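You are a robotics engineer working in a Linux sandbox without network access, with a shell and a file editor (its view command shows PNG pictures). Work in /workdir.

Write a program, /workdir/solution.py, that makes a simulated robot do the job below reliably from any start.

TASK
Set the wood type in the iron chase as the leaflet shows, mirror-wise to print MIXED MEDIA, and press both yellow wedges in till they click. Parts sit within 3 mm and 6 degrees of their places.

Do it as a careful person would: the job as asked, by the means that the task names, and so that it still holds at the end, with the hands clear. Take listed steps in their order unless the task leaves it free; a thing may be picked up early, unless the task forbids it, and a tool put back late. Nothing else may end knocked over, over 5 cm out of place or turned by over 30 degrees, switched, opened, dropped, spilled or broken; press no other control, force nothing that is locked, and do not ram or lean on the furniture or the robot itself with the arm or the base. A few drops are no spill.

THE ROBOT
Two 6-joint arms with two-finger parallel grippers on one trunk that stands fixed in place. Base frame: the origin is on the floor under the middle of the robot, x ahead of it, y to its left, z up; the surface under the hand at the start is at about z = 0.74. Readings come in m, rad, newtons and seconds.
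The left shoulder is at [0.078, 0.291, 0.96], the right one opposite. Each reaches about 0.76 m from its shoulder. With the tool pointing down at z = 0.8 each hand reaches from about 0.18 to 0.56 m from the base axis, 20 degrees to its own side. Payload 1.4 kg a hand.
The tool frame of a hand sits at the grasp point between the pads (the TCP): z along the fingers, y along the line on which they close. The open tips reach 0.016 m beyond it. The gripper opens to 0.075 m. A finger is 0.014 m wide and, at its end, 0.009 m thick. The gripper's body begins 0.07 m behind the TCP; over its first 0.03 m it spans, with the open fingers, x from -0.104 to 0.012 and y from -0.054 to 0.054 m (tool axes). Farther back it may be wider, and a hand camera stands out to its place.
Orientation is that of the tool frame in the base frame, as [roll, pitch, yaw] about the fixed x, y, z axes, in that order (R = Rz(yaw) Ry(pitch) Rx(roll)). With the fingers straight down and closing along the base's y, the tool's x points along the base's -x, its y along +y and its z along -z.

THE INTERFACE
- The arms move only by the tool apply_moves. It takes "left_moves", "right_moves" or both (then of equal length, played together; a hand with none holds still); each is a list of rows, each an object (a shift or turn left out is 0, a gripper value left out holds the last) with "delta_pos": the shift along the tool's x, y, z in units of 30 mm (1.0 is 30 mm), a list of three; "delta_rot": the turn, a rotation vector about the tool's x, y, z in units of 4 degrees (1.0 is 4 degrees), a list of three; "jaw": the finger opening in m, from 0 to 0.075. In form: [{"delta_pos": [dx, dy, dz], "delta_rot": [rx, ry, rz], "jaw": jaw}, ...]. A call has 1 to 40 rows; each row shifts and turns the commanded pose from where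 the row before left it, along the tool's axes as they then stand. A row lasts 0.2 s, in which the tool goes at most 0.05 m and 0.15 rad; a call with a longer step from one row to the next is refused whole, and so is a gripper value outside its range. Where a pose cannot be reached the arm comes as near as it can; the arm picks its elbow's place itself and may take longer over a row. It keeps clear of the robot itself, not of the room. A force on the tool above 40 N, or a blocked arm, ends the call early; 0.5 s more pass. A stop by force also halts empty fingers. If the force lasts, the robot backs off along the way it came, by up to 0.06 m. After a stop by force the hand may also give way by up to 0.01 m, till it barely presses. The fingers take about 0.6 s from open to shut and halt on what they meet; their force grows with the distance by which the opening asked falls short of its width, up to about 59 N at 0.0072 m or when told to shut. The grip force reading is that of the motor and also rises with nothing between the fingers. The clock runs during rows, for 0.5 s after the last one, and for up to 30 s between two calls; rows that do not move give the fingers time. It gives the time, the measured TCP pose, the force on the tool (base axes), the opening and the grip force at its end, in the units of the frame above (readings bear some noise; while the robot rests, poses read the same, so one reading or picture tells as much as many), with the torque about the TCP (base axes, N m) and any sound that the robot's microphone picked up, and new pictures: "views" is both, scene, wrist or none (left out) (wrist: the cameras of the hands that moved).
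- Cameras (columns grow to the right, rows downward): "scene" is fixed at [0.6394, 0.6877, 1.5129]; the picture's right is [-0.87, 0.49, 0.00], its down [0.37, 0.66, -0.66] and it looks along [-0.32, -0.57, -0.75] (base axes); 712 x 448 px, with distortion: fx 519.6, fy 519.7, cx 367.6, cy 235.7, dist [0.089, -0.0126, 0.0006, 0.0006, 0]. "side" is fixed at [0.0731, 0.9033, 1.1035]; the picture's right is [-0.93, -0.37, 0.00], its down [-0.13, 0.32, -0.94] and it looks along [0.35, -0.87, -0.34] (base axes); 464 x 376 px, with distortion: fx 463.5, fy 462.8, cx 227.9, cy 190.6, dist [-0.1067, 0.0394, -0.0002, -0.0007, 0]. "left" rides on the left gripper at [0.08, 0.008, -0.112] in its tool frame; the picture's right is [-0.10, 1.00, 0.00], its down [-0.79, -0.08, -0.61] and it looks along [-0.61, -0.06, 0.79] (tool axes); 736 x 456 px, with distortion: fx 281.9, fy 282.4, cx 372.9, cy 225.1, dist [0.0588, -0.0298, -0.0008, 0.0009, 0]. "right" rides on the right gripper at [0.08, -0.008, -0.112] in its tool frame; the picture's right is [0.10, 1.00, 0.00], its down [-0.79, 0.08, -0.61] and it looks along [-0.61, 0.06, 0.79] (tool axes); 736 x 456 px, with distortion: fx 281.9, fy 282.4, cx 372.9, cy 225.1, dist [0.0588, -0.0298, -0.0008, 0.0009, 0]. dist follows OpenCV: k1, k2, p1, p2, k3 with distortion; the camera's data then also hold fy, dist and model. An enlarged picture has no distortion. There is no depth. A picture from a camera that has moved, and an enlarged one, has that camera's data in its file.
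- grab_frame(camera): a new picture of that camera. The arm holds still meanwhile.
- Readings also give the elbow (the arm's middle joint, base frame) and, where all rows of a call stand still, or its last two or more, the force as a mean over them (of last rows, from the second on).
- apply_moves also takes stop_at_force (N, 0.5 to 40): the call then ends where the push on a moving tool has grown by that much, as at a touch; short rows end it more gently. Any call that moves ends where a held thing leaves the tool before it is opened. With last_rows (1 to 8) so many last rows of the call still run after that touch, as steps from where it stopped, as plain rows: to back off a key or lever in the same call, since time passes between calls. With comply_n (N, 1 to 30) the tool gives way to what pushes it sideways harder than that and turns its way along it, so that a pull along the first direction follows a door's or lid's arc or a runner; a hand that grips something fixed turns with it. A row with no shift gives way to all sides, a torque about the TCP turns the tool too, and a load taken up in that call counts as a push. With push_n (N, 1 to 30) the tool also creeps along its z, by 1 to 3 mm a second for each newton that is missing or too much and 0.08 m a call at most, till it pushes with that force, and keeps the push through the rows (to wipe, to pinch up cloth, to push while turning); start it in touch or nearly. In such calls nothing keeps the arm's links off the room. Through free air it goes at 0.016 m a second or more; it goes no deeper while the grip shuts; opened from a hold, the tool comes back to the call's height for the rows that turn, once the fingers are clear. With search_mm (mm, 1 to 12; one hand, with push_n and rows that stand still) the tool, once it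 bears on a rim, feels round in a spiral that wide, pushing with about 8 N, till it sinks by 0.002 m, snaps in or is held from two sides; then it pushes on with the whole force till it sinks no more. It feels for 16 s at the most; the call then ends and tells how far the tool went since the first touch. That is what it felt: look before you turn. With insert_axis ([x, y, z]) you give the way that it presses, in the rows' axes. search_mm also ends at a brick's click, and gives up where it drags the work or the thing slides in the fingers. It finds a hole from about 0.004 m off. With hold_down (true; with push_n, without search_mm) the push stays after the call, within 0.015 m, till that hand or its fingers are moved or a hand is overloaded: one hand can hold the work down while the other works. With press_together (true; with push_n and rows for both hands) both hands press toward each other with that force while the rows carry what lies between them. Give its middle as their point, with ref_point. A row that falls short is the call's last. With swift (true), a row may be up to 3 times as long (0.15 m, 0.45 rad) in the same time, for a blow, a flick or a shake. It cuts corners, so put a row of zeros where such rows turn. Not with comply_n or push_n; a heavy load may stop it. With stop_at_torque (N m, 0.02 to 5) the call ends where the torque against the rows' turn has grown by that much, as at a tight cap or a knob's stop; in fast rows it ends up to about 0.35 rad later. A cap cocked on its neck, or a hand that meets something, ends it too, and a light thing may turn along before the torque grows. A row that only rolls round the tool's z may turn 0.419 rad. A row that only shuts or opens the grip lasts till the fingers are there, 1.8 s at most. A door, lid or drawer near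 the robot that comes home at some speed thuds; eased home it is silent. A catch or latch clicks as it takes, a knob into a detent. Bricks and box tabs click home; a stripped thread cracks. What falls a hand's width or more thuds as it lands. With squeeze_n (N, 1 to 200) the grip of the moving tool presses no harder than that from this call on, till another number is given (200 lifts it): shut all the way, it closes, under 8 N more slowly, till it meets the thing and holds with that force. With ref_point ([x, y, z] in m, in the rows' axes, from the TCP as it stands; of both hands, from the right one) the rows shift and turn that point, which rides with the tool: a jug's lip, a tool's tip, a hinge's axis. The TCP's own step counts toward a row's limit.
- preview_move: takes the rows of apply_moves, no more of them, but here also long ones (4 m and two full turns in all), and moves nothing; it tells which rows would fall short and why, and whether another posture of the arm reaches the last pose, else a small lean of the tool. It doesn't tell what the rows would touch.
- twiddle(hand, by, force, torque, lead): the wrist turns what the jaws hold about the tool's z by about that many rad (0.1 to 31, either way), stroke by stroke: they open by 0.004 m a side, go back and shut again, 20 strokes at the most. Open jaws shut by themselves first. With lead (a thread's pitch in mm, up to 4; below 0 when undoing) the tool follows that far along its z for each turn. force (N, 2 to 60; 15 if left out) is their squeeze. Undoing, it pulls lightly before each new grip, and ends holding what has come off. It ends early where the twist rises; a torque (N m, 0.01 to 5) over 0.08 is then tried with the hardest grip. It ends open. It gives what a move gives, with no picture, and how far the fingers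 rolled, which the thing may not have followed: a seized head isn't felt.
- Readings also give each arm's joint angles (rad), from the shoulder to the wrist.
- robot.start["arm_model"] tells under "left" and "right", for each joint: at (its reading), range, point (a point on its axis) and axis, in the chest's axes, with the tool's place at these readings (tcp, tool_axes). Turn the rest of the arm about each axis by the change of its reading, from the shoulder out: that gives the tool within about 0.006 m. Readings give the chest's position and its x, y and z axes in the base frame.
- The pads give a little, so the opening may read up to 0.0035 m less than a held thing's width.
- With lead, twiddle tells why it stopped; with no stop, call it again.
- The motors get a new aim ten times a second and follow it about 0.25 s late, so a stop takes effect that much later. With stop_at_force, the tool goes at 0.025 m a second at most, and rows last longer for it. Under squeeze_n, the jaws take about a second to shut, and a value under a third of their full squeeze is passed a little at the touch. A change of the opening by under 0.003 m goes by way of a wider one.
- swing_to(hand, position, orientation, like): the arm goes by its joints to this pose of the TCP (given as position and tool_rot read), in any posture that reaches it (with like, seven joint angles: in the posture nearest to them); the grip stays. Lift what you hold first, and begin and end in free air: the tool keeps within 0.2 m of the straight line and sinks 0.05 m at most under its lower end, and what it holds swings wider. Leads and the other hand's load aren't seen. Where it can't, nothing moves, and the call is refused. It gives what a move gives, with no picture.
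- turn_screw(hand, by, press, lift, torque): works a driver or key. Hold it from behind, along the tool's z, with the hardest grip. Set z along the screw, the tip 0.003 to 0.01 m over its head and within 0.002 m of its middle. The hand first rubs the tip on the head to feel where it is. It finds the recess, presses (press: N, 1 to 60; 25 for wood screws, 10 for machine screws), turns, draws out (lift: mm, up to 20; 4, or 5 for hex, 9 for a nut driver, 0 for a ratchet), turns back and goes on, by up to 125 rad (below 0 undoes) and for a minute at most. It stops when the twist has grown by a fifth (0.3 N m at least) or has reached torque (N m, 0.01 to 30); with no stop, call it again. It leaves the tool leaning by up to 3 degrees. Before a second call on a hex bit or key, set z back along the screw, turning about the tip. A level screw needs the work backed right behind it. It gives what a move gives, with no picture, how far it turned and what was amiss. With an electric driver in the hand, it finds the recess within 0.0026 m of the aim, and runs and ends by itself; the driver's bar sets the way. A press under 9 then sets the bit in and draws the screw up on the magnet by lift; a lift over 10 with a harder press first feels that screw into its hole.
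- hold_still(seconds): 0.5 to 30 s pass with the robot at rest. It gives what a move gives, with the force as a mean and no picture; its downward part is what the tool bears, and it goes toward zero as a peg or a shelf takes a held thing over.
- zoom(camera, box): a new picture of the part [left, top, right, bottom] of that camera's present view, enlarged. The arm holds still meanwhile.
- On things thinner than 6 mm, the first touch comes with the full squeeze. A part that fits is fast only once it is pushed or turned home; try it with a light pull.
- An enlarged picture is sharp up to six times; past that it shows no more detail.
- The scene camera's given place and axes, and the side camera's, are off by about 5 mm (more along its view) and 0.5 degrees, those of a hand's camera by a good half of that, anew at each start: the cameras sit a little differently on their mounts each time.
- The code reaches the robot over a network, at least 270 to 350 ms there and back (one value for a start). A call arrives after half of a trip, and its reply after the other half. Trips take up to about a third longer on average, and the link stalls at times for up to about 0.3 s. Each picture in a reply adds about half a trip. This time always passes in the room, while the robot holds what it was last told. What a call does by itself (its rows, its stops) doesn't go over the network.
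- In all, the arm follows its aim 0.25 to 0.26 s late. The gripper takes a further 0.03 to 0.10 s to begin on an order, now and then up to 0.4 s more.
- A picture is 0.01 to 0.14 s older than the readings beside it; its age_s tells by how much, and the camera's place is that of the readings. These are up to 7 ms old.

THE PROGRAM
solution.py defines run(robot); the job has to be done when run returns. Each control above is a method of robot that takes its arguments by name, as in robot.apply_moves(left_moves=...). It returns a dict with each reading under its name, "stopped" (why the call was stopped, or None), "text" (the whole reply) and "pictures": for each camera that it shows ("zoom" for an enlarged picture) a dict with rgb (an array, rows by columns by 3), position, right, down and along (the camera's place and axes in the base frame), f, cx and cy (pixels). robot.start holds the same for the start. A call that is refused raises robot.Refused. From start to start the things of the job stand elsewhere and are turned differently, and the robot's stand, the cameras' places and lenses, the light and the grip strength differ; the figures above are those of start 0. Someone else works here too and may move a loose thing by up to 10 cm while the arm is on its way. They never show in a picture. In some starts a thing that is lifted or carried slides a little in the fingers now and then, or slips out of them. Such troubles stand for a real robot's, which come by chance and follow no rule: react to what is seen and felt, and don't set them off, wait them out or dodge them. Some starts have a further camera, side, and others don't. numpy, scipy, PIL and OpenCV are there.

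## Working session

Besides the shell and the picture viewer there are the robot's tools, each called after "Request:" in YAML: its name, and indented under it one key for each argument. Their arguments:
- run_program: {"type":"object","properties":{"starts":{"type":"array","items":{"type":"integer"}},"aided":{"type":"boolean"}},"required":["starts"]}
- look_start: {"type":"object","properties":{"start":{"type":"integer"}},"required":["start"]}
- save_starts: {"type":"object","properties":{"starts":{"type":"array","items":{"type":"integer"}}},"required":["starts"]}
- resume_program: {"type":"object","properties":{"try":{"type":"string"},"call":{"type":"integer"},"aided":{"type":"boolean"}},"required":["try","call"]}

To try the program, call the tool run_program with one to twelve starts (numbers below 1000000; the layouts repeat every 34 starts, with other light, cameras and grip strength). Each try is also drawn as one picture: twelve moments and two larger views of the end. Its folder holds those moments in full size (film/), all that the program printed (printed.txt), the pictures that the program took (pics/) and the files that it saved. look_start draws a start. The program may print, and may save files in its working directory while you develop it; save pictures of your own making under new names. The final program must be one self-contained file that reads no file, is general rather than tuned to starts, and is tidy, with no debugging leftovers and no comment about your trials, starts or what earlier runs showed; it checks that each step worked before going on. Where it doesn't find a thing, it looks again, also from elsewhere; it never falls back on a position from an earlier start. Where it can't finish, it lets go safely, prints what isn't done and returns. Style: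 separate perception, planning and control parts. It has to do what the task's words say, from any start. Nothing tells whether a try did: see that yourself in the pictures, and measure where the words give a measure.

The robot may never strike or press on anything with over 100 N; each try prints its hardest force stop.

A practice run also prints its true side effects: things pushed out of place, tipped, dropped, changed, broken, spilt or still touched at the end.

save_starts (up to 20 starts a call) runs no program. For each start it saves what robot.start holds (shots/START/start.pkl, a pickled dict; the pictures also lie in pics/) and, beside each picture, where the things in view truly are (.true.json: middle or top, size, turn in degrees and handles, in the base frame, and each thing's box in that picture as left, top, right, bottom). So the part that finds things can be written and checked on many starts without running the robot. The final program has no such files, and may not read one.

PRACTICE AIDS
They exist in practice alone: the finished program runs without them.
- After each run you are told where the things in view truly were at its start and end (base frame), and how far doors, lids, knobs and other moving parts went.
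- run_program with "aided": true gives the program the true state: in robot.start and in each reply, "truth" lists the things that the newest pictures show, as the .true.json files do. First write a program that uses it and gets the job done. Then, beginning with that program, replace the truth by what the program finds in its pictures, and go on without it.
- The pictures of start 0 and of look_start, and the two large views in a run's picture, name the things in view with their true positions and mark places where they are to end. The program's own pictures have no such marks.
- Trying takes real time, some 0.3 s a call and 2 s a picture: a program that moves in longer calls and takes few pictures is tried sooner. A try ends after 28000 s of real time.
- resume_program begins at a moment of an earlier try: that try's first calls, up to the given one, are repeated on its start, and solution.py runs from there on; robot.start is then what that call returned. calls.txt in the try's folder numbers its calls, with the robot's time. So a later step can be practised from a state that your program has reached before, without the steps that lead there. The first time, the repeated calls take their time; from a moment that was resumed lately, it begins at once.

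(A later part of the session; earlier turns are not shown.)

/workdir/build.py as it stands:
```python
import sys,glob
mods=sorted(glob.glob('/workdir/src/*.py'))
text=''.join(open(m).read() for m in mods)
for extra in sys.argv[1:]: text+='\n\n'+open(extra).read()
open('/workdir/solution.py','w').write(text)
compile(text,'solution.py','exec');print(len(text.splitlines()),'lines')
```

```bash
cd /workdir; cp -r src /tmp/src_v7; python3 build.py exp/dev.py; cat src/a_geometry.py src/b_shapes.py
```

```text
2434 lines
"""Sets wood type in a chase, mirror-wise, and locks both rows with their wedges.

Lengths are in metres, angles in radians, poses are 4 x 4 matrices.  The frame of the chase and of
each part has its origin under the middle, x along the rows, y toward the top of the letters, z up.
"""
import copy
import itertools
from collections import Counter, defaultdict
from contextlib import suppress
from dataclasses import dataclass, field

import cv2
import numpy as np
from scipy.optimize import least_squares
from scipy.spatial.transform import Rotation

cv2.setNumThreads(1)

MM = 0.001
DEG = np.pi / 180
X, Y, Z = np.eye(3)


# ======================================================================================
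# Geometry
# ======================================================================================

def rotation(vector):
    return cv2.Rodrigues(np.array(vector, float))[0]


def rotation_vector(matrix):
    return Rotation.from_matrix(matrix[:3, :3]).as_rotvec()


def pose(position=(0, 0, 0), matrix=None):
    result = np.eye(4)
    result[:3, 3] = position
    if matrix is not None:
        result[:3, :3] = matrix
    return result


def shift(x=0.0, y=0.0, z=0.0):
    return pose((x, y, z))


def turn(axis, angle):
    return pose(matrix=rotation(axis * angle))


def inverse(frame):
    return pose(-frame[:3, :3].T @ frame[:3, 3], frame[:3, :3].T)


def apply(frame, points):
    return np.asarray(points) @ frame[:3, :3].T + frame[:3, 3]


def from_twist(twist):
    return pose(twist[:3], rotation(twist[3:]))


def to_twist(frame):
    return np.r_[frame[:3, 3], rotation_vector(frame)]


def heading(frame):
    return np.arctan2(frame[1, 0], frame[0, 0])


def lean(frame):
    return np.arccos(np.clip(frame[2, 2], -1, 1))


def wrap(angle, period=2 * np.pi):
    return (angle + period / 2) % period - period / 2


def unit(vectors):
    vectors = np.asarray(vectors, float)
    return vectors / np.maximum(np.linalg.norm(vectors, axis=-1, keepdims=True), 1e-12)


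def distance(a, b):
    """Distance between the origins of two poses, seen from above."""
    return float(np.linalg.norm(a[:2, 3] - b[:2, 3]))


def mismatch(a, b):
    """How far two poses are apart, as the larger of the shift and of the turn's effect at a finger's length."""
    change = to_twist(inverse(a) @ b)
    return max(np.linalg.norm(change[:3]), 0.06 * np.linalg.norm(change[3:]))


def levelled(frame):
    return pose(frame[:3, 3]) @ turn(Z, heading(frame))


def raised(frame, height):
    return shift(z=height) @ frame


def about(point, motion):
    """The motion carried out around a point instead of the origin."""
    return pose(point) @ motion @ pose(-np.asarray(point))


def box_distance(box, points):
    """Distance of points from a (pose, low corner, high corner) box; negative inside."""
    frame, low, high = box
    beyond = np.abs((points - frame[:3, 3]) @ frame[:3, :3] - (low + high) / 2) - (high - low) / 2
    return np.linalg.norm(np.maximum(beyond, 0), axis=-1) + np.minimum(beyond.max(-1), 0)


# ======================================================================================
# The things of the job
# ======================================================================================

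ANY, BRIGHT, DARK = (0, 0, 0), (0.5, 0.3, 0.2), (-0.7, -0.3, 0)
WOOD, BROWN, RED, BLUE = (1.0, 0, -0.5), (1.3, -1.3, 0), (1, -0.5, 0), (-0.3, 0, 1)
YELLOW, IRON = (0.45, 0.35, -1.3), (0.9, -1.5, 0.9)
BODY_HEIGHT, RELIEF, STENCIL_CELL, STENCIL_SIZE = 21, 2, 0.25, 192


class Outline:
    """Points along the edges of a solid, each with the normals of its two faces.

    colour is the way the colour falls from the solid to what lies behind it, crease_colour the way
    it falls from the first face to the second.  An edge with relief belongs to a raised figure.
    cargo lists boxes that ride on the solid and may hide its edges, and stencil maps a raised
    letter, which may hide them too.
    """

    def __init__(self):
        self.rows, self.cargo, self.stencil = [], [], None

    def add(self, start, end, first, second, colour, crease_colour=ANY, radius=0.0, relief=0.0,
            trust=1.0, crease_trust=0.4, step=2.0):
        """Adds one edge; its measures are in millimetres."""
        start, end = np.array(start, float), np.array(end, float)
        length = np.linalg.norm(end - start)
        margin = min(0.4 * length, 0.7 + radius)
        count = max(1, round((length - 2 * margin) / step))
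        crease_trust *= 1 - unit(first) @ unit(second)
        for place in margin + (np.arange(count) + 0.5) / count * (length - 2 * margin):
            point = start + (end - start) * place / length
            self.rows.append([*point * MM, *(end - start) / length, *unit(first), *unit(second), *colour,
                              *crease_colour, radius * MM, relief * MM, trust, crease_trust])

    def add_prism(self, profile, low, high, axes=np.eye(3), **look):
        """A convex profile, counter-clockwise in the first two axes, drawn out along the third."""
        corners = np.c_[profile, np.zeros(len(profile))] @ axes
        up = axes[2]
        normals = unit(np.cross(np.roll(corners, -1, 0) - corners, up))
        for i, (a, b) in enumerate(zip(corners, np.roll(corners, -1, 0))):
            self.add(a + high * up, b + high * up, up, normals[i], **look)
            self.add(a + low * up, b + low * up, -up, normals[i], **look)
            self.add(a + low * up, a + high * up, normals[i - 1], normals[i], **look)

    def add_figure(self, polygon, top, relief, colour, **look):
        """A raised figure; its polygon runs counter-clockwise, that of a hole clockwise."""
        corners = np.c_[polygon, np.full(len(polygon), top)]
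        for a, b in zip(corners, np.roll(corners, -1, 0)):
            self.add(a, b, Z, np.cross(b - a, Z), colour, relief=relief, **look)

    def finish(self):
        table = np.array(self.rows)
        self.point, self.tangent, self.first, self.second, self.colour, self.crease_colour = \
            np.split(table[:, :18], 6, axis=1)
        self.radius, self.relief, self.trust, self.crease_trust = table[:, 18:].T
        return self

    def carrying(self, boxes):
        loaded = copy.copy(self)
        loaded.cargo = boxes
        return loaded


def rectangle(width, depth, y=0.0):
    return [(width / 2, y - depth / 2), (width / 2, y + depth / 2),
            (-width / 2, y + depth / 2), (-width / 2, y - depth / 2)]


def with_mirror_image(half):
    """Completes a polygon from its half at x >= 0, given upward."""
    return half + [(-x, y) for x, y in reversed(half) if x]


def with_lower_half(half):
    """Completes a polygon from its half at y >= 0, given from right to left."""
    return half + [(x, -y) for x, y in reversed(half) if y]


def half_ellipse(x, width, height):
    return [(x - width * np.sin(angle), height * np.cos(angle)) for angle in np.linspace(0, np.pi, 9)]


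@dataclass(eq=False)
class Kind:
    """A kind of part: its body's size, its edges, and the turn after which it looks the same."""
    name: str
    size: np.ndarray
    outline: Outline
    period: float

    def box(self, frame, margin=0.0):
        return frame, self.size * (-0.5, -0.5, 0) - margin, self.size * (0.5, 0.5, 1) + margin

    def points(self):
        """Points on the top and the underside of its body."""
        along = np.linspace(-0.5, 0.5, 3 + int(self.size[0] / 0.03))
        return np.array(list(itertools.product(along, (-0.5, 0, 0.5), (0, 1)))) * self.size

    def apart(self, frame, other):
        """How far its points are apart, at the most, between two poses."""
        return np.linalg.norm(apply(frame, self.points()) - apply(other, self.points()), axis=1).max()

    def resting(self, way):
        """Its pose when, turned this way, it has its middle over the origin and its lowest point level with it."""
        return shift(z=np.abs(way[2, :3]) @ self.size / 2) @ way @ shift(z=-self.size[2] / 2)

    def rests(self):
        """Its poses when it stands upright, lies on an end, on a side, or on its head."""
        ways = np.eye(4), turn(Y, np.pi / 2), turn(X, np.pi / 2), turn(Y, np.pi)
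        return [self.resting(way) for way in ways]

    def leans(self):
        """Its poses when it is propped up against something."""
        return [self.resting(turn(X, angle * DEG) @ turn(Z, side))
                for angle in (25, 45, 65) for side in np.arange(0, self.period - 0.01, 30 * DEG)]


def flips_of(kind):
    return [turn(Z, angle) for angle in np.arange(0, 6, kind.period)]


def nearest_alike(kind, frame, other):
    """Of the poses in which a part looks as it does in the frame, the one most like the other pose."""
    return max((frame @ flip for flip in flips_of(kind)), key=lambda way: way[:3, 0] @ other[:3, 0])


def block(name, width, figure, period=360, ink=DARK):
    outline, letter = Outline(), ink is DARK
    outline.add_prism(rectangle(width, 40), 0, BODY_HEIGHT, colour=WOOD if letter else ANY, radius=1.2,
                      trust=0.5, crease_trust=0.15)
    for polygon in figure:
        outline.add_figure(polygon, BODY_HEIGHT + RELIEF, RELIEF if letter else 0.2, ink, step=1.5)
    if letter:
        cells = [np.int32(np.array(polygon) / STENCIL_CELL + STENCIL_SIZE / 2) for polygon in figure]
        outline.stencil = cv2.fillPoly(np.zeros((STENCIL_SIZE,) * 2, np.uint8), cells, 1)
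    return Kind(name, np.array([width, 40, BODY_HEIGHT]) * MM, outline.finish(), period * DEG)


def wedge():
    outline = Outline()
    outline.add_prism([(5.3, 0), (8, 7.2), (8, 21), (-8, 21), (-8, 7.2), (-5.3, 0)], -19, 19,
                      np.array([X, Z, -Y]), colour=YELLOW, crease_trust=0.6, step=1.5)
    return Kind("yellow wedge", np.array([16, 38, 21]) * MM, outline.finish(), np.pi)


def spacing_bar():
    outline = Outline()
    outline.add_prism(rectangle(186, 18), 0, 13, colour=BROWN, crease_colour=BRIGHT, radius=0.5, step=3)
    return Kind("spacing bar", np.array([186, 18, 13]) * MM, outline.finish(), np.pi)


def chase():
    outline = Outline()
    for (width, depth), facing, colour, trust in ((220, 131.1), 1, IRON, 0.6), ((188.85, 100.2), -1, BRIGHT, 0.3):
        corners = np.c_[rectangle(width, depth), np.full(4, 16)]
        for a, b in zip(corners, np.roll(corners, -1, 0)):
            outline.add(a, b, Z, facing * np.cross(b - a, Z), colour, BRIGHT, trust=trust, crease_trust=1, step=4)
    outline.add_figure(rectangle(60, 11, -58.15), 17.3, 0.01, RED)
    return Kind("iron chase", np.array([220, 131.1, 16]) * MM, outline.finish(), 2 * np.pi)


LETTER_M = block("letter M", 36, [with_mirror_image(
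    [(0, -13.15), (9.87, 3.85), (9.87, -17.56), (15.72, -17.56), (15.72, 17.56), (11.02, 17.56), (0, -1.36)])])
LETTER_X = block("letter X", 30, [with_mirror_image(
    [(0, -5.31), (8.22, -17.68), (10.78, -17.68), (13.04, -16.17), (13.04, -14.44), (3.5, 0),
     (13.04, 14.44), (13.04, 16.17), (10.78, 17.68), (8.22, 17.68), (0, 5.31)])], 180)
LETTER_D = block("letter D", 28, [[(11.76, -17.64), (11.76, 17.64)] + half_ellipse(0.54, 12.21, 17.64),
                                  ([(5.88, -11.82), (5.88, 11.82)] + half_ellipse(1.27, 6.98, 11.82))[::-1]])
LETTER_A = block("letter A", 33, [with_mirror_image(
    [(0, -9.68), (6.19, -9.68), (9.24, -17.61), (12.16, -17.61), (14.49, -16.52), (14.49, -15.08), (2.01, 17.61)]),
    [(0, 6.61), (3.95, -3.82), (-3.95, -3.82)]])
LETTER_E = block("letter E", 25, [with_lower_half(
    [(10.21, 17.67), (-10.21, 17.67), (-10.21, 11.86), (4.31, 11.86), (4.31, 2.92), (-6.57, 2.92)])])
LETTER_I = block("letter I", 17, [rectangle(5.86, 35.28)], 180)
DIAMOND = block("red diamond", 34, [[(13.72, 0), (0, 17.31), (-13.72, 0), (0, -17.31)],
                                    [(5.54, 0), (0, -7.04), (-5.54, 0), (0, 7.04)]], 180, RED)
STAR = block("blue star", 31, [[(radius * np.cos(i * np.pi / 8), radius * np.sin(i * np.pi / 8))
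                                for i, radius in enumerate((14.1, 6.6) * 8)]], 180, BLUE)
WEDGE, BAR, CHASE = wedge(), spacing_bar(), chase()

MAT_TOP, MAT_THICKNESS = 0.746, 6 * MM
BED_HALF, BED_FLOOR, RED_MARK = np.array([94.4, 50.1]) * MM, 5 * MM, shift(y=-58.15 * MM)
FAR_ROW = (LETTER_M, LETTER_I, LETTER_X, LETTER_E, LETTER_D, DIAMOND)
NEAR_ROW = (STAR, LETTER_M, LETTER_E, LETTER_D, LETTER_I, LETTER_A)
SMALL_KINDS = tuple(dict.fromkeys(FAR_ROW + NEAR_ROW + (WEDGE,)))


@dataclass(eq=False)
class Place:
    """Where a part belongs in the chase when all is pushed up into the far right corner."""
    kind: Kind
    frame: np.ndarray
    row: str


def row_places(kinds, row, far_side):
    end, places = BED_HALF[0], []
    for kind in kinds:
        width, depth, _ = kind.size
        places.append(Place(kind, shift(end - width / 2, far_side - depth / 2, BED_FLOOR), row))
        end -= width
    return places


def leaflet_order():
    """The far row, the bar, the near row, then the wedges; each row fills from its right end."""
    far = row_places(FAR_ROW + (WEDGE,), "far", BED_HALF[1])
    bar = row_places((BAR,), "middle", BED_HALF[1] - 40 * MM)
    near = row_places(NEAR_ROW + (WEDGE,), "near", BED_HALF[1] - 58 * MM)
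    return far[:-1] + bar + near[:-1] + far[-1:] + near[-1:]


PLACES = leaflet_order()
BAR_PLACE = next(place for place in PLACES if place.kind is BAR)
NEEDED = Counter(place.kind for place in PLACES)


def chase_boxes(frame):
    """The chase's floor and its four walls."""
    (x, y), (outer_x, outer_y, top) = BED_HALF, CHASE.size * (0.5, 0.5, 1)
    corners = [((-x, -y, 0), (x, y, BED_FLOOR)),
               ((x, -outer_y, 0), (outer_x, outer_y, top)), ((-outer_x, -outer_y, 0), (-x, outer_y, top)),
               ((-x, y, 0), (x, outer_y, top)), ((-x, -outer_y, 0), (x, -y, top))]
    return [(frame, np.array(low), np.array(high)) for low, high in corners]


# ======================================================================================
# The hand
# ======================================================================================

SIDES = {"left": 1, "right": -1}
FINGERTIP = np.array([0.8, 0, 15.6]) * MM
WIDEST = 0.075
FAR_POINTS = 33
# A finger takes up the room of a stair of boxes: each one's underside, back and thickness, in millimetres.
FINGER_STEPS = ((15.6, -7, 9), (6.4, -34, 9), (-15, -58, 19), (-37, -82, 27), (-58, -104, 27))
CAMERA = np.array([0.08, 0, -0.1112])


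def nominal_mount(side):
    sign = SIDES[side]
    axes = np.array([[-0.098 * sign, 0.9952, 0], [-0.7878, -0.0773 * sign, -0.6112],
                     [-0.6083, -0.0598 * sign, 0.7913]]).T
    return pose(CAMERA + 0.008 * sign * Y, Rotation.from_matrix(axes).as_matrix())


def on_finger(points, gap, sign):
    """Tool coordinates of points that are given in millimetres from one finger's pad."""
    return (np.array(points) * MM + (0, gap / 2, 0)) * (1, sign, 1)


def finger_outline(gap):
    outline, black = Outline(), (-0.3, -0.45, -0.25)
    outer = [(6.75, 2.06, 15.7), (6.9, 6.9, -12.23), (7.21, 18.14, -40)]
    inner = [(6.12, -0.12, 15.53), (-4.38, -0.26, 15.47), (-17.71, -0.3, 0), (-40.11, 1.24, -25)]
    for sign, (line, facing) in itertools.product((1, -1), ((outer, Y), (inner, -Y))):
        corners = on_finger(line, gap, sign) / MM
        for a, b in zip(corners, corners[1:]):
            outline.add(a, b, X, sign * facing, black, relief=0.001, step=1)
    return outline.finish()


def hand_hulls(gap):
    """Corners of convex pieces that together fill the fingers and the gripper's body."""
    tip = [(x, y, 15.6) for x in (6.5, -4.4) for y in (0, 2.1)]
    middle = [(x, y, -12.2) for x in (7, -28.5) for y in (0, 7)]
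    knee = [(x, y, -40) for x in (7.3, -56) for y in (0, 18.2)]
    root = [(x, y, -70) for x in (9, -92) for y in (0, 27)]
    pieces = [on_finger(piece, gap, sign) for sign in (1, -1)
              for piece in (tip + middle, middle + knee, knee + root)]
    return pieces + [np.array(list(itertools.product((12, -104), (-54, 54), (-70, -100)))) * MM]


def hand_points(gap):
    """Points spread over the outside of the fingers, the gripper's body and the camera."""
    finger = []
    for z, back, thickness in FINGER_STEPS:
        xs = np.linspace(7, back, 2 + (7 - back) // (8 if z > 0 else 16))
        finger += [(x, thickness, z) for x in xs] + [(x, 0, z) for x in (xs if z > 0 else xs[-2:])]
    body = list(itertools.product((12, -27, -65, -104), (-54, -18, 18, 54), (-70,)))
    body += list(itertools.product((12, -104), (-54, 54), (-100,))) + [(-75, 0, -190), (-75, 0, -140)]
    camera = [(x, y, z) for x, z in ((62, -108), (84, -102), (104, -118)) for y in (-25, 0, 25)]
    camera += [(39, -20, -105), (39, 20, -105)]
    return np.vstack([on_finger(finger, gap, 1), on_finger(finger, gap, -1), np.array(body + camera) * MM])
```

Request:
run_program:
  starts: [46,47,49,50,51,53]
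  aided: true

```text
start 46: the program ran to its end; ended at 891 s after 392 calls; force stops 0; side effects: none; picture: runs/032_start46/film.png
truly, at the start (base frame, m): iron chase middle [0.382, 0.05, 0.754], turned -90.0 degrees; letter m block middle [0.562, 0.232, 0.758], turned -7.0 degrees; letter i block middle [0.273, -0.11, 0.756], turned -134.0 degrees; letter x block middle [0.538, 0.285, 0.758], turned 98.0 degrees; letter e block middle [0.347, -0.141, 0.758], turned -96.0 degrees; letter d block middle [0.454, 0.195, 0.758], turned -99.0 degrees; red diamond block middle [0.253, -0.171, 0.752], turned -178.0 degrees; blue star block middle [0.425, -0.355, 0.755], turned -39.0 degrees; letter m block middle [0.404, 0.277, 0.758], turned -160.0 degrees; letter e block middle [0.527, -0.301, 0.758], turned 57.0 degrees; letter d block middle [0.277, 0.119, 0.757], turned -122.0 degrees; letter i block middle [0.348, -0.322, 0.758], turned -149.0 degrees; letter a block middle [0.545, 0.111, 0.758], turned 33.0 degrees; spacing bar middle [0.483, 0.058, 0.752], turned 94.0 degrees; yellow wedge middle [0.548, -0.087, 0.756], turned 142.0 degrees; yellow wedge middle [0.366, -0.101, 0.756], turned -96.0 degrees
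truly, at the end (base frame, m): iron chase middle [0.383, 0.05, 0.754], turned -90.0 degrees; letter m block middle [0.412, -0.026, 0.763], turned -90.0 degrees; letter i block middle [0.353, 0.084, 0.763], turned 90.0 degrees; letter x block middle [0.412, 0.024, 0.763], turned -90.0 degrees; letter e block middle [0.412, 0.051, 0.763], turned -90.0 degrees; letter d block middle [0.412, 0.078, 0.763], turned -90.0 degrees; red diamond block middle [0.412, 0.109, 0.763], turned 90.0 degrees; blue star block middle [0.353, -0.029, 0.763], turned 90.0 degrees; letter m block middle [0.353, 0.005, 0.763], turned -90.0 degrees; letter e block middle [0.353, 0.035, 0.763], turned -90.0 degrees; letter d block middle [0.353, 0.062, 0.763], turned -90.0 degrees; letter i block middle [0.412, 0.0, 0.763], turned -90.0 degrees; letter a block middle [0.353, 0.109, 0.763], turned -90.0 degrees; spacing bar middle [0.383, 0.049, 0.757], turned 90.0 degrees; yellow wedge middle [0.353, 0.135, 0.762], turned -90.0 degrees; yellow wedge middle [0.412, 0.135, 0.762], turned -90.0 degrees
The type is set and both wedges have clicked.

start 47: the program ran to its end; ended at 922 s after 415 calls; force stops 0; side effects: none; picture: runs/032_start47/film.png
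truly, at the start (base frame, m): iron chase middle [0.432, 0.05, 0.754], turned -90.0 degrees; letter m block middle [0.63, 0.12, 0.758], turned -89.0 degrees; letter i block middle [0.41, -0.095, 0.758], turned 106.0 degrees; letter x block middle [0.382, 0.269, 0.758], turned 61.0 degrees; letter e block middle [0.443, -0.277, 0.758], turned -86.0 degrees; letter d block middle [0.454, 0.211, 0.758], turned -97.0 degrees; red diamond block middle [0.61, -0.165, 0.758], turned -14.0 degrees; blue star block middle [0.323, 0.127, 0.756], turned -43.0 degrees; letter m block middle [0.565, 0.325, 0.758], turned 48.0 degrees; letter e block middle [0.349, -0.232, 0.758], turned -102.0 degrees; letter d block middle [0.313, -0.005, 0.755], turned -51.0 degrees; letter i block middle [0.377, -0.32, 0.758], turned 96.0 degrees; letter a block middle [0.458, 0.429, 0.758], turned -50.0 degrees; spacing bar middle [0.538, -0.219, 0.752], turned 86.0 degrees; yellow wedge middle [0.602, -0.092, 0.756], turned 93.0 degrees; yellow wedge middle [0.437, -0.387, 0.75], turned 85.0 degrees
truly, at the end (base frame, m): iron chase middle [0.433, 0.049, 0.754], turned -90.0 degrees; letter m block middle [0.403, 0.005, 0.763], turned -90.0 degrees; letter i block middle [0.462, 0.0, 0.763], turned 90.0 degrees; letter x block middle [0.462, 0.024, 0.763], turned -90.0 degrees; letter e block middle [0.403, 0.035, 0.763], turned -90.0 degrees; letter d block middle [0.403, 0.062, 0.763], turned -90.0 degrees; red diamond block middle [0.462, 0.109, 0.763], turned 90.0 degrees; blue star block middle [0.403, -0.029, 0.763], turned 90.0 degrees; letter m block middle [0.462, -0.026, 0.763], turned -90.0 degrees; letter e block middle [0.462, 0.051, 0.763], turned -90.0 degrees; letter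 d block middle [0.462, 0.078, 0.763], turned -90.0 degrees; letter i block middle [0.403, 0.084, 0.763], turned -90.0 degrees; letter a block middle [0.403, 0.109, 0.763], turned -90.0 degrees; spacing bar middle [0.433, 0.049, 0.757], turned 90.0 degrees; yellow wedge middle [0.403, 0.135, 0.762], turned 90.0 degrees; yellow wedge middle [0.462, 0.135, 0.762], turned -90.0 degrees
Setback: the letter A is not where it was.
The type is set and both wedges have clicked.

start 49: the program ran to its end; ended at 981 s after 450 calls; force stops 0; side effects: none; picture: runs/032_start49/film.png
truly, at the start (base frame, m): iron chase middle [0.403, -0.076, 0.754], turned -89.0 degrees; letter m block middle [0.566, 0.23, 0.758], turned 180.0 degrees; letter i block middle [0.478, -0.393, 0.758], turned 174.0 degrees; letter x block middle [0.492, 0.293, 0.758], turned 70.0 degrees; letter e block middle [0.508, -0.167, 0.758], turned -123.0 degrees; letter d block middle [0.465, 0.163, 0.758], turned -87.0 degrees; red diamond block middle [0.622, -0.377, 0.758], turned 82.0 degrees; blue star block middle [0.555, -0.41, 0.758], turned -87.0 degrees; letter m block middle [0.365, 0.318, 0.758], turned 163.0 degrees; letter e block middle [0.555, -0.325, 0.758], turned -88.0 degrees; letter d block middle [0.306, 0.168, 0.757], turned -35.0 degrees; letter i block middle [0.31, -0.267, 0.756], turned -84.0 degrees; letter a block middle [0.359, 0.254, 0.758], turned -31.0 degrees; spacing bar middle [0.524, -0.029, 0.752], turned 105.0 degrees; yellow wedge middle [0.393, 0.165, 0.756], turned -155.0 degrees; yellow wedge middle [0.423, -0.439, 0.756], turned -12.0 degrees
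truly, at the end (base frame, m): iron chase middle [0.404, -0.077, 0.754], turned -89.0 degrees; letter m block middle [0.376, -0.122, 0.763], turned -89.0 degrees; letter i block middle [0.374, -0.043, 0.763], turned -89.0 degrees; letter x block middle [0.434, -0.102, 0.763], turned -89.0 degrees; letter e block middle [0.433, -0.074, 0.763], turned -89.0 degrees; letter d block middle [0.433, -0.048, 0.763], turned -89.0 degrees; red diamond block middle [0.432, -0.017, 0.763], turned 91.0 degrees; blue star block middle [0.376, -0.156, 0.763], turned 91.0 degrees; letter m block middle [0.435, -0.152, 0.763], turned -89.0 degrees; letter e block middle [0.375, -0.092, 0.763], turned -89.0 degrees; letter d block middle [0.374, -0.065, 0.763], turned -89.0 degrees; letter i block middle [0.434, -0.125, 0.763], turned 91.0 degrees; letter a block middle [0.373, -0.018, 0.763], turned -89.0 degrees; spacing bar middle [0.404, -0.077, 0.757], turned 91.0 degrees; yellow wedge middle [0.431, 0.009, 0.762], turned 91.0 degrees; yellow wedge middle [0.373, 0.008, 0.762], turned 91.0 degrees
The type is set and both wedges have clicked.

start 50: the program ran to its end; ended at 1058 s after 467 calls; force stops 0; side effects: none; picture: runs/032_start50/film.png
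truly, at the start (base frame, m): iron chase middle [0.432, 0.0, 0.754], turned -90.0 degrees; letter m block middle [0.329, 0.106, 0.757], turned 83.0 degrees; letter i block middle [0.586, -0.278, 0.758], turned -165.0 degrees; letter x block middle [0.375, 0.35, 0.758], turned -81.0 degrees; letter e block middle [0.582, -0.17, 0.758], turned 138.0 degrees; letter d block middle [0.574, 0.294, 0.758], turned -179.0 degrees; red diamond block middle [0.325, -0.103, 0.756], turned -80.0 degrees; blue star block middle [0.559, -0.378, 0.758], turned -31.0 degrees; letter m block middle [0.57, 0.229, 0.758], turned -146.0 degrees; letter e block middle [0.635, 0.064, 0.758], turned 176.0 degrees; letter d block middle [0.39, 0.149, 0.758], turned -81.0 degrees; letter i block middle [0.383, -0.378, 0.758], turned 115.0 degrees; letter a block middle [0.375, 0.256, 0.758], turned -108.0 degrees; spacing bar middle [0.561, -0.033, 0.752], turned 97.0 degrees; yellow wedge middle [0.481, 0.213, 0.756], turned 30.0 degrees; yellow wedge middle [0.303, -0.188, 0.748], turned -53.0 degrees
truly, at the end (base frame, m): iron chase middle [0.432, 0.0, 0.754], turned -90.0 degrees; letter m block middle [0.462, -0.076, 0.763], turned -90.0 degrees; letter i block middle [0.403, 0.034, 0.763], turned -90.0 degrees; letter x block middle [0.462, -0.026, 0.763], turned 90.0 degrees; letter e block middle [0.462, 0.001, 0.763], turned -90.0 degrees; letter d block middle [0.403, 0.012, 0.763], turned -90.0 degrees; red diamond block middle [0.462, 0.059, 0.763], turned -90.0 degrees; blue star block middle [0.403, -0.079, 0.763], turned 90.0 degrees; letter m block middle [0.403, -0.045, 0.763], turned -90.0 degrees; letter e block middle [0.403, -0.015, 0.763], turned -90.0 degrees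; letter d block middle [0.462, 0.028, 0.763], turned -90.0 degrees; letter i block middle [0.462, -0.05, 0.763], turned -90.0 degrees; letter a block middle [0.403, 0.059, 0.763], turned -90.0 degrees; spacing bar middle [0.433, -0.001, 0.757], turned 90.0 degrees; yellow wedge middle [0.462, 0.085, 0.762], turned -90.0 degrees; yellow wedge middle [0.403, 0.085, 0.762], turned 91.0 degrees
Setback: the yellow wedge lies otherwise than thought.
The type is set and both wedges have clicked.

start 51: the program ran to its end; ended at 1016 s after 455 calls; force stops 0; side effects: none; picture: runs/032_start51/film.png
truly, at the start (base frame, m): iron chase middle [0.482, 0.05, 0.754], turned -90.0 degrees; letter m block middle [0.418, 0.25, 0.758], turned 50.0 degrees; letter i block middle [0.508, -0.305, 0.758], turned -29.0 degrees; letter x block middle [0.66, 0.312, 0.758], turned -13.0 degrees; letter e block middle [0.647, -0.231, 0.758], turned 28.0 degrees; letter d block middle [0.517, 0.203, 0.758], turned -41.0 degrees; red diamond block middle [0.37, -0.069, 0.756], turned 30.0 degrees; blue star block middle [0.557, -0.215, 0.758], turned 22.0 degrees; letter m block middle [0.525, 0.428, 0.758], turned -96.0 degrees; letter e block middle [0.43, -0.299, 0.758], turned 48.0 degrees; letter d block middle [0.41, 0.312, 0.758], turned -54.0 degrees; letter i block middle [0.688, -0.091, 0.758], turned -162.0 degrees; letter a block middle [0.361, 0.119, 0.754], turned 85.0 degrees; spacing bar middle [0.633, 0.09, 0.752], turned 85.0 degrees; yellow wedge middle [0.567, 0.356, 0.756], turned -87.0 degrees; yellow wedge middle [0.362, -0.164, 0.75], turned -162.0 degrees
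truly, at the end (base frame, m): iron chase middle [0.483, 0.05, 0.754], turned -90.0 degrees; letter m block middle [0.512, -0.026, 0.763], turned -90.0 degrees; letter i block middle [0.512, 0.0, 0.763], turned 90.0 degrees; letter x block middle [0.512, 0.024, 0.763], turned -90.0 degrees; letter e block middle [0.453, 0.035, 0.763], turned -90.0 degrees; letter d block middle [0.453, 0.062, 0.763], turned -90.0 degrees; red diamond block middle [0.512, 0.109, 0.763], turned -90.0 degrees; blue star block middle [0.453, -0.029, 0.763], turned 90.0 degrees; letter m block middle [0.453, 0.005, 0.763], turned -90.0 degrees; letter e block middle [0.512, 0.051, 0.763], turned -90.0 degrees; letter d block middle [0.512, 0.078, 0.763], turned -90.0 degrees; letter i block middle [0.453, 0.084, 0.763], turned 89.0 degrees; letter a block middle [0.454, 0.109, 0.763], turned -91.0 degrees; spacing bar middle [0.483, 0.049, 0.757], turned -90.0 degrees; yellow wedge middle [0.512, 0.135, 0.762], turned 90.0 degrees; yellow wedge middle [0.453, 0.135, 0.762], turned -91.0 degrees
The type is set and both wedges have clicked.

start 53: the program ran to its end; ended at 1175 s after 529 calls; force stops 0; side effects: none; picture: runs/032_start53/film.png
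truly, at the start (base frame, m): iron chase middle [0.482, 0.1, 0.754], turned -90.0 degrees; letter m block middle [0.598, 0.255, 0.758], turned 54.0 degrees; letter i block middle [0.617, -0.282, 0.758], turned 5.0 degrees; letter x block middle [0.505, 0.372, 0.758], turned -99.0 degrees; letter e block middle [0.674, 0.184, 0.758], turned 7.0 degrees; letter d block middle [0.369, 0.313, 0.755], turned 139.0 degrees; red diamond block middle [0.47, -0.289, 0.758], turned 105.0 degrees; blue star block middle [0.65, -0.134, 0.758], turned 25.0 degrees; letter m block middle [0.447, 0.435, 0.758], turned -161.0 degrees; letter e block middle [0.542, -0.177, 0.758], turned 59.0 degrees; letter d block middle [0.509, 0.3, 0.758], turned -108.0 degrees; letter i block middle [0.401, -0.172, 0.758], turned 139.0 degrees; letter a block middle [0.657, 0.383, 0.758], turned -23.0 degrees; spacing bar middle [0.62, 0.041, 0.752], turned 120.0 degrees; yellow wedge middle [0.385, 0.182, 0.756], turned 47.0 degrees; yellow wedge middle [0.561, -0.321, 0.75], turned -22.0 degrees
truly, at the end (base frame, m): iron chase middle [0.483, 0.099, 0.754], turned -90.0 degrees; letter m block middle [0.513, 0.024, 0.763], turned -90.0 degrees; letter i block middle [0.454, 0.134, 0.763], turned 90.0 degrees; letter x block middle [0.513, 0.074, 0.763], turned 90.0 degrees; letter e block middle [0.454, 0.085, 0.763], turned -90.0 degrees; letter d block middle [0.513, 0.128, 0.763], turned -90.0 degrees; red diamond block middle [0.513, 0.159, 0.763], turned 90.0 degrees; blue star block middle [0.454, 0.021, 0.763], turned 90.0 degrees; letter m block middle [0.454, 0.055, 0.763], turned -90.0 degrees; letter e block middle [0.513, 0.101, 0.763], turned -90.0 degrees; letter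 d block middle [0.454, 0.112, 0.763], turned -90.0 degrees; letter i block middle [0.513, 0.05, 0.763], turned 90.0 degrees; letter a block middle [0.454, 0.159, 0.763], turned -90.0 degrees; spacing bar middle [0.483, 0.099, 0.757], turned 90.0 degrees; yellow wedge middle [0.513, 0.185, 0.762], turned -89.0 degrees; yellow wedge middle [0.454, 0.185, 0.762], turned 90.0 degrees
Setback: the spacing bar lies otherwise than thought.
Setback: the yellow wedge does not go in.
The type is set and both wedges have clicked.
```

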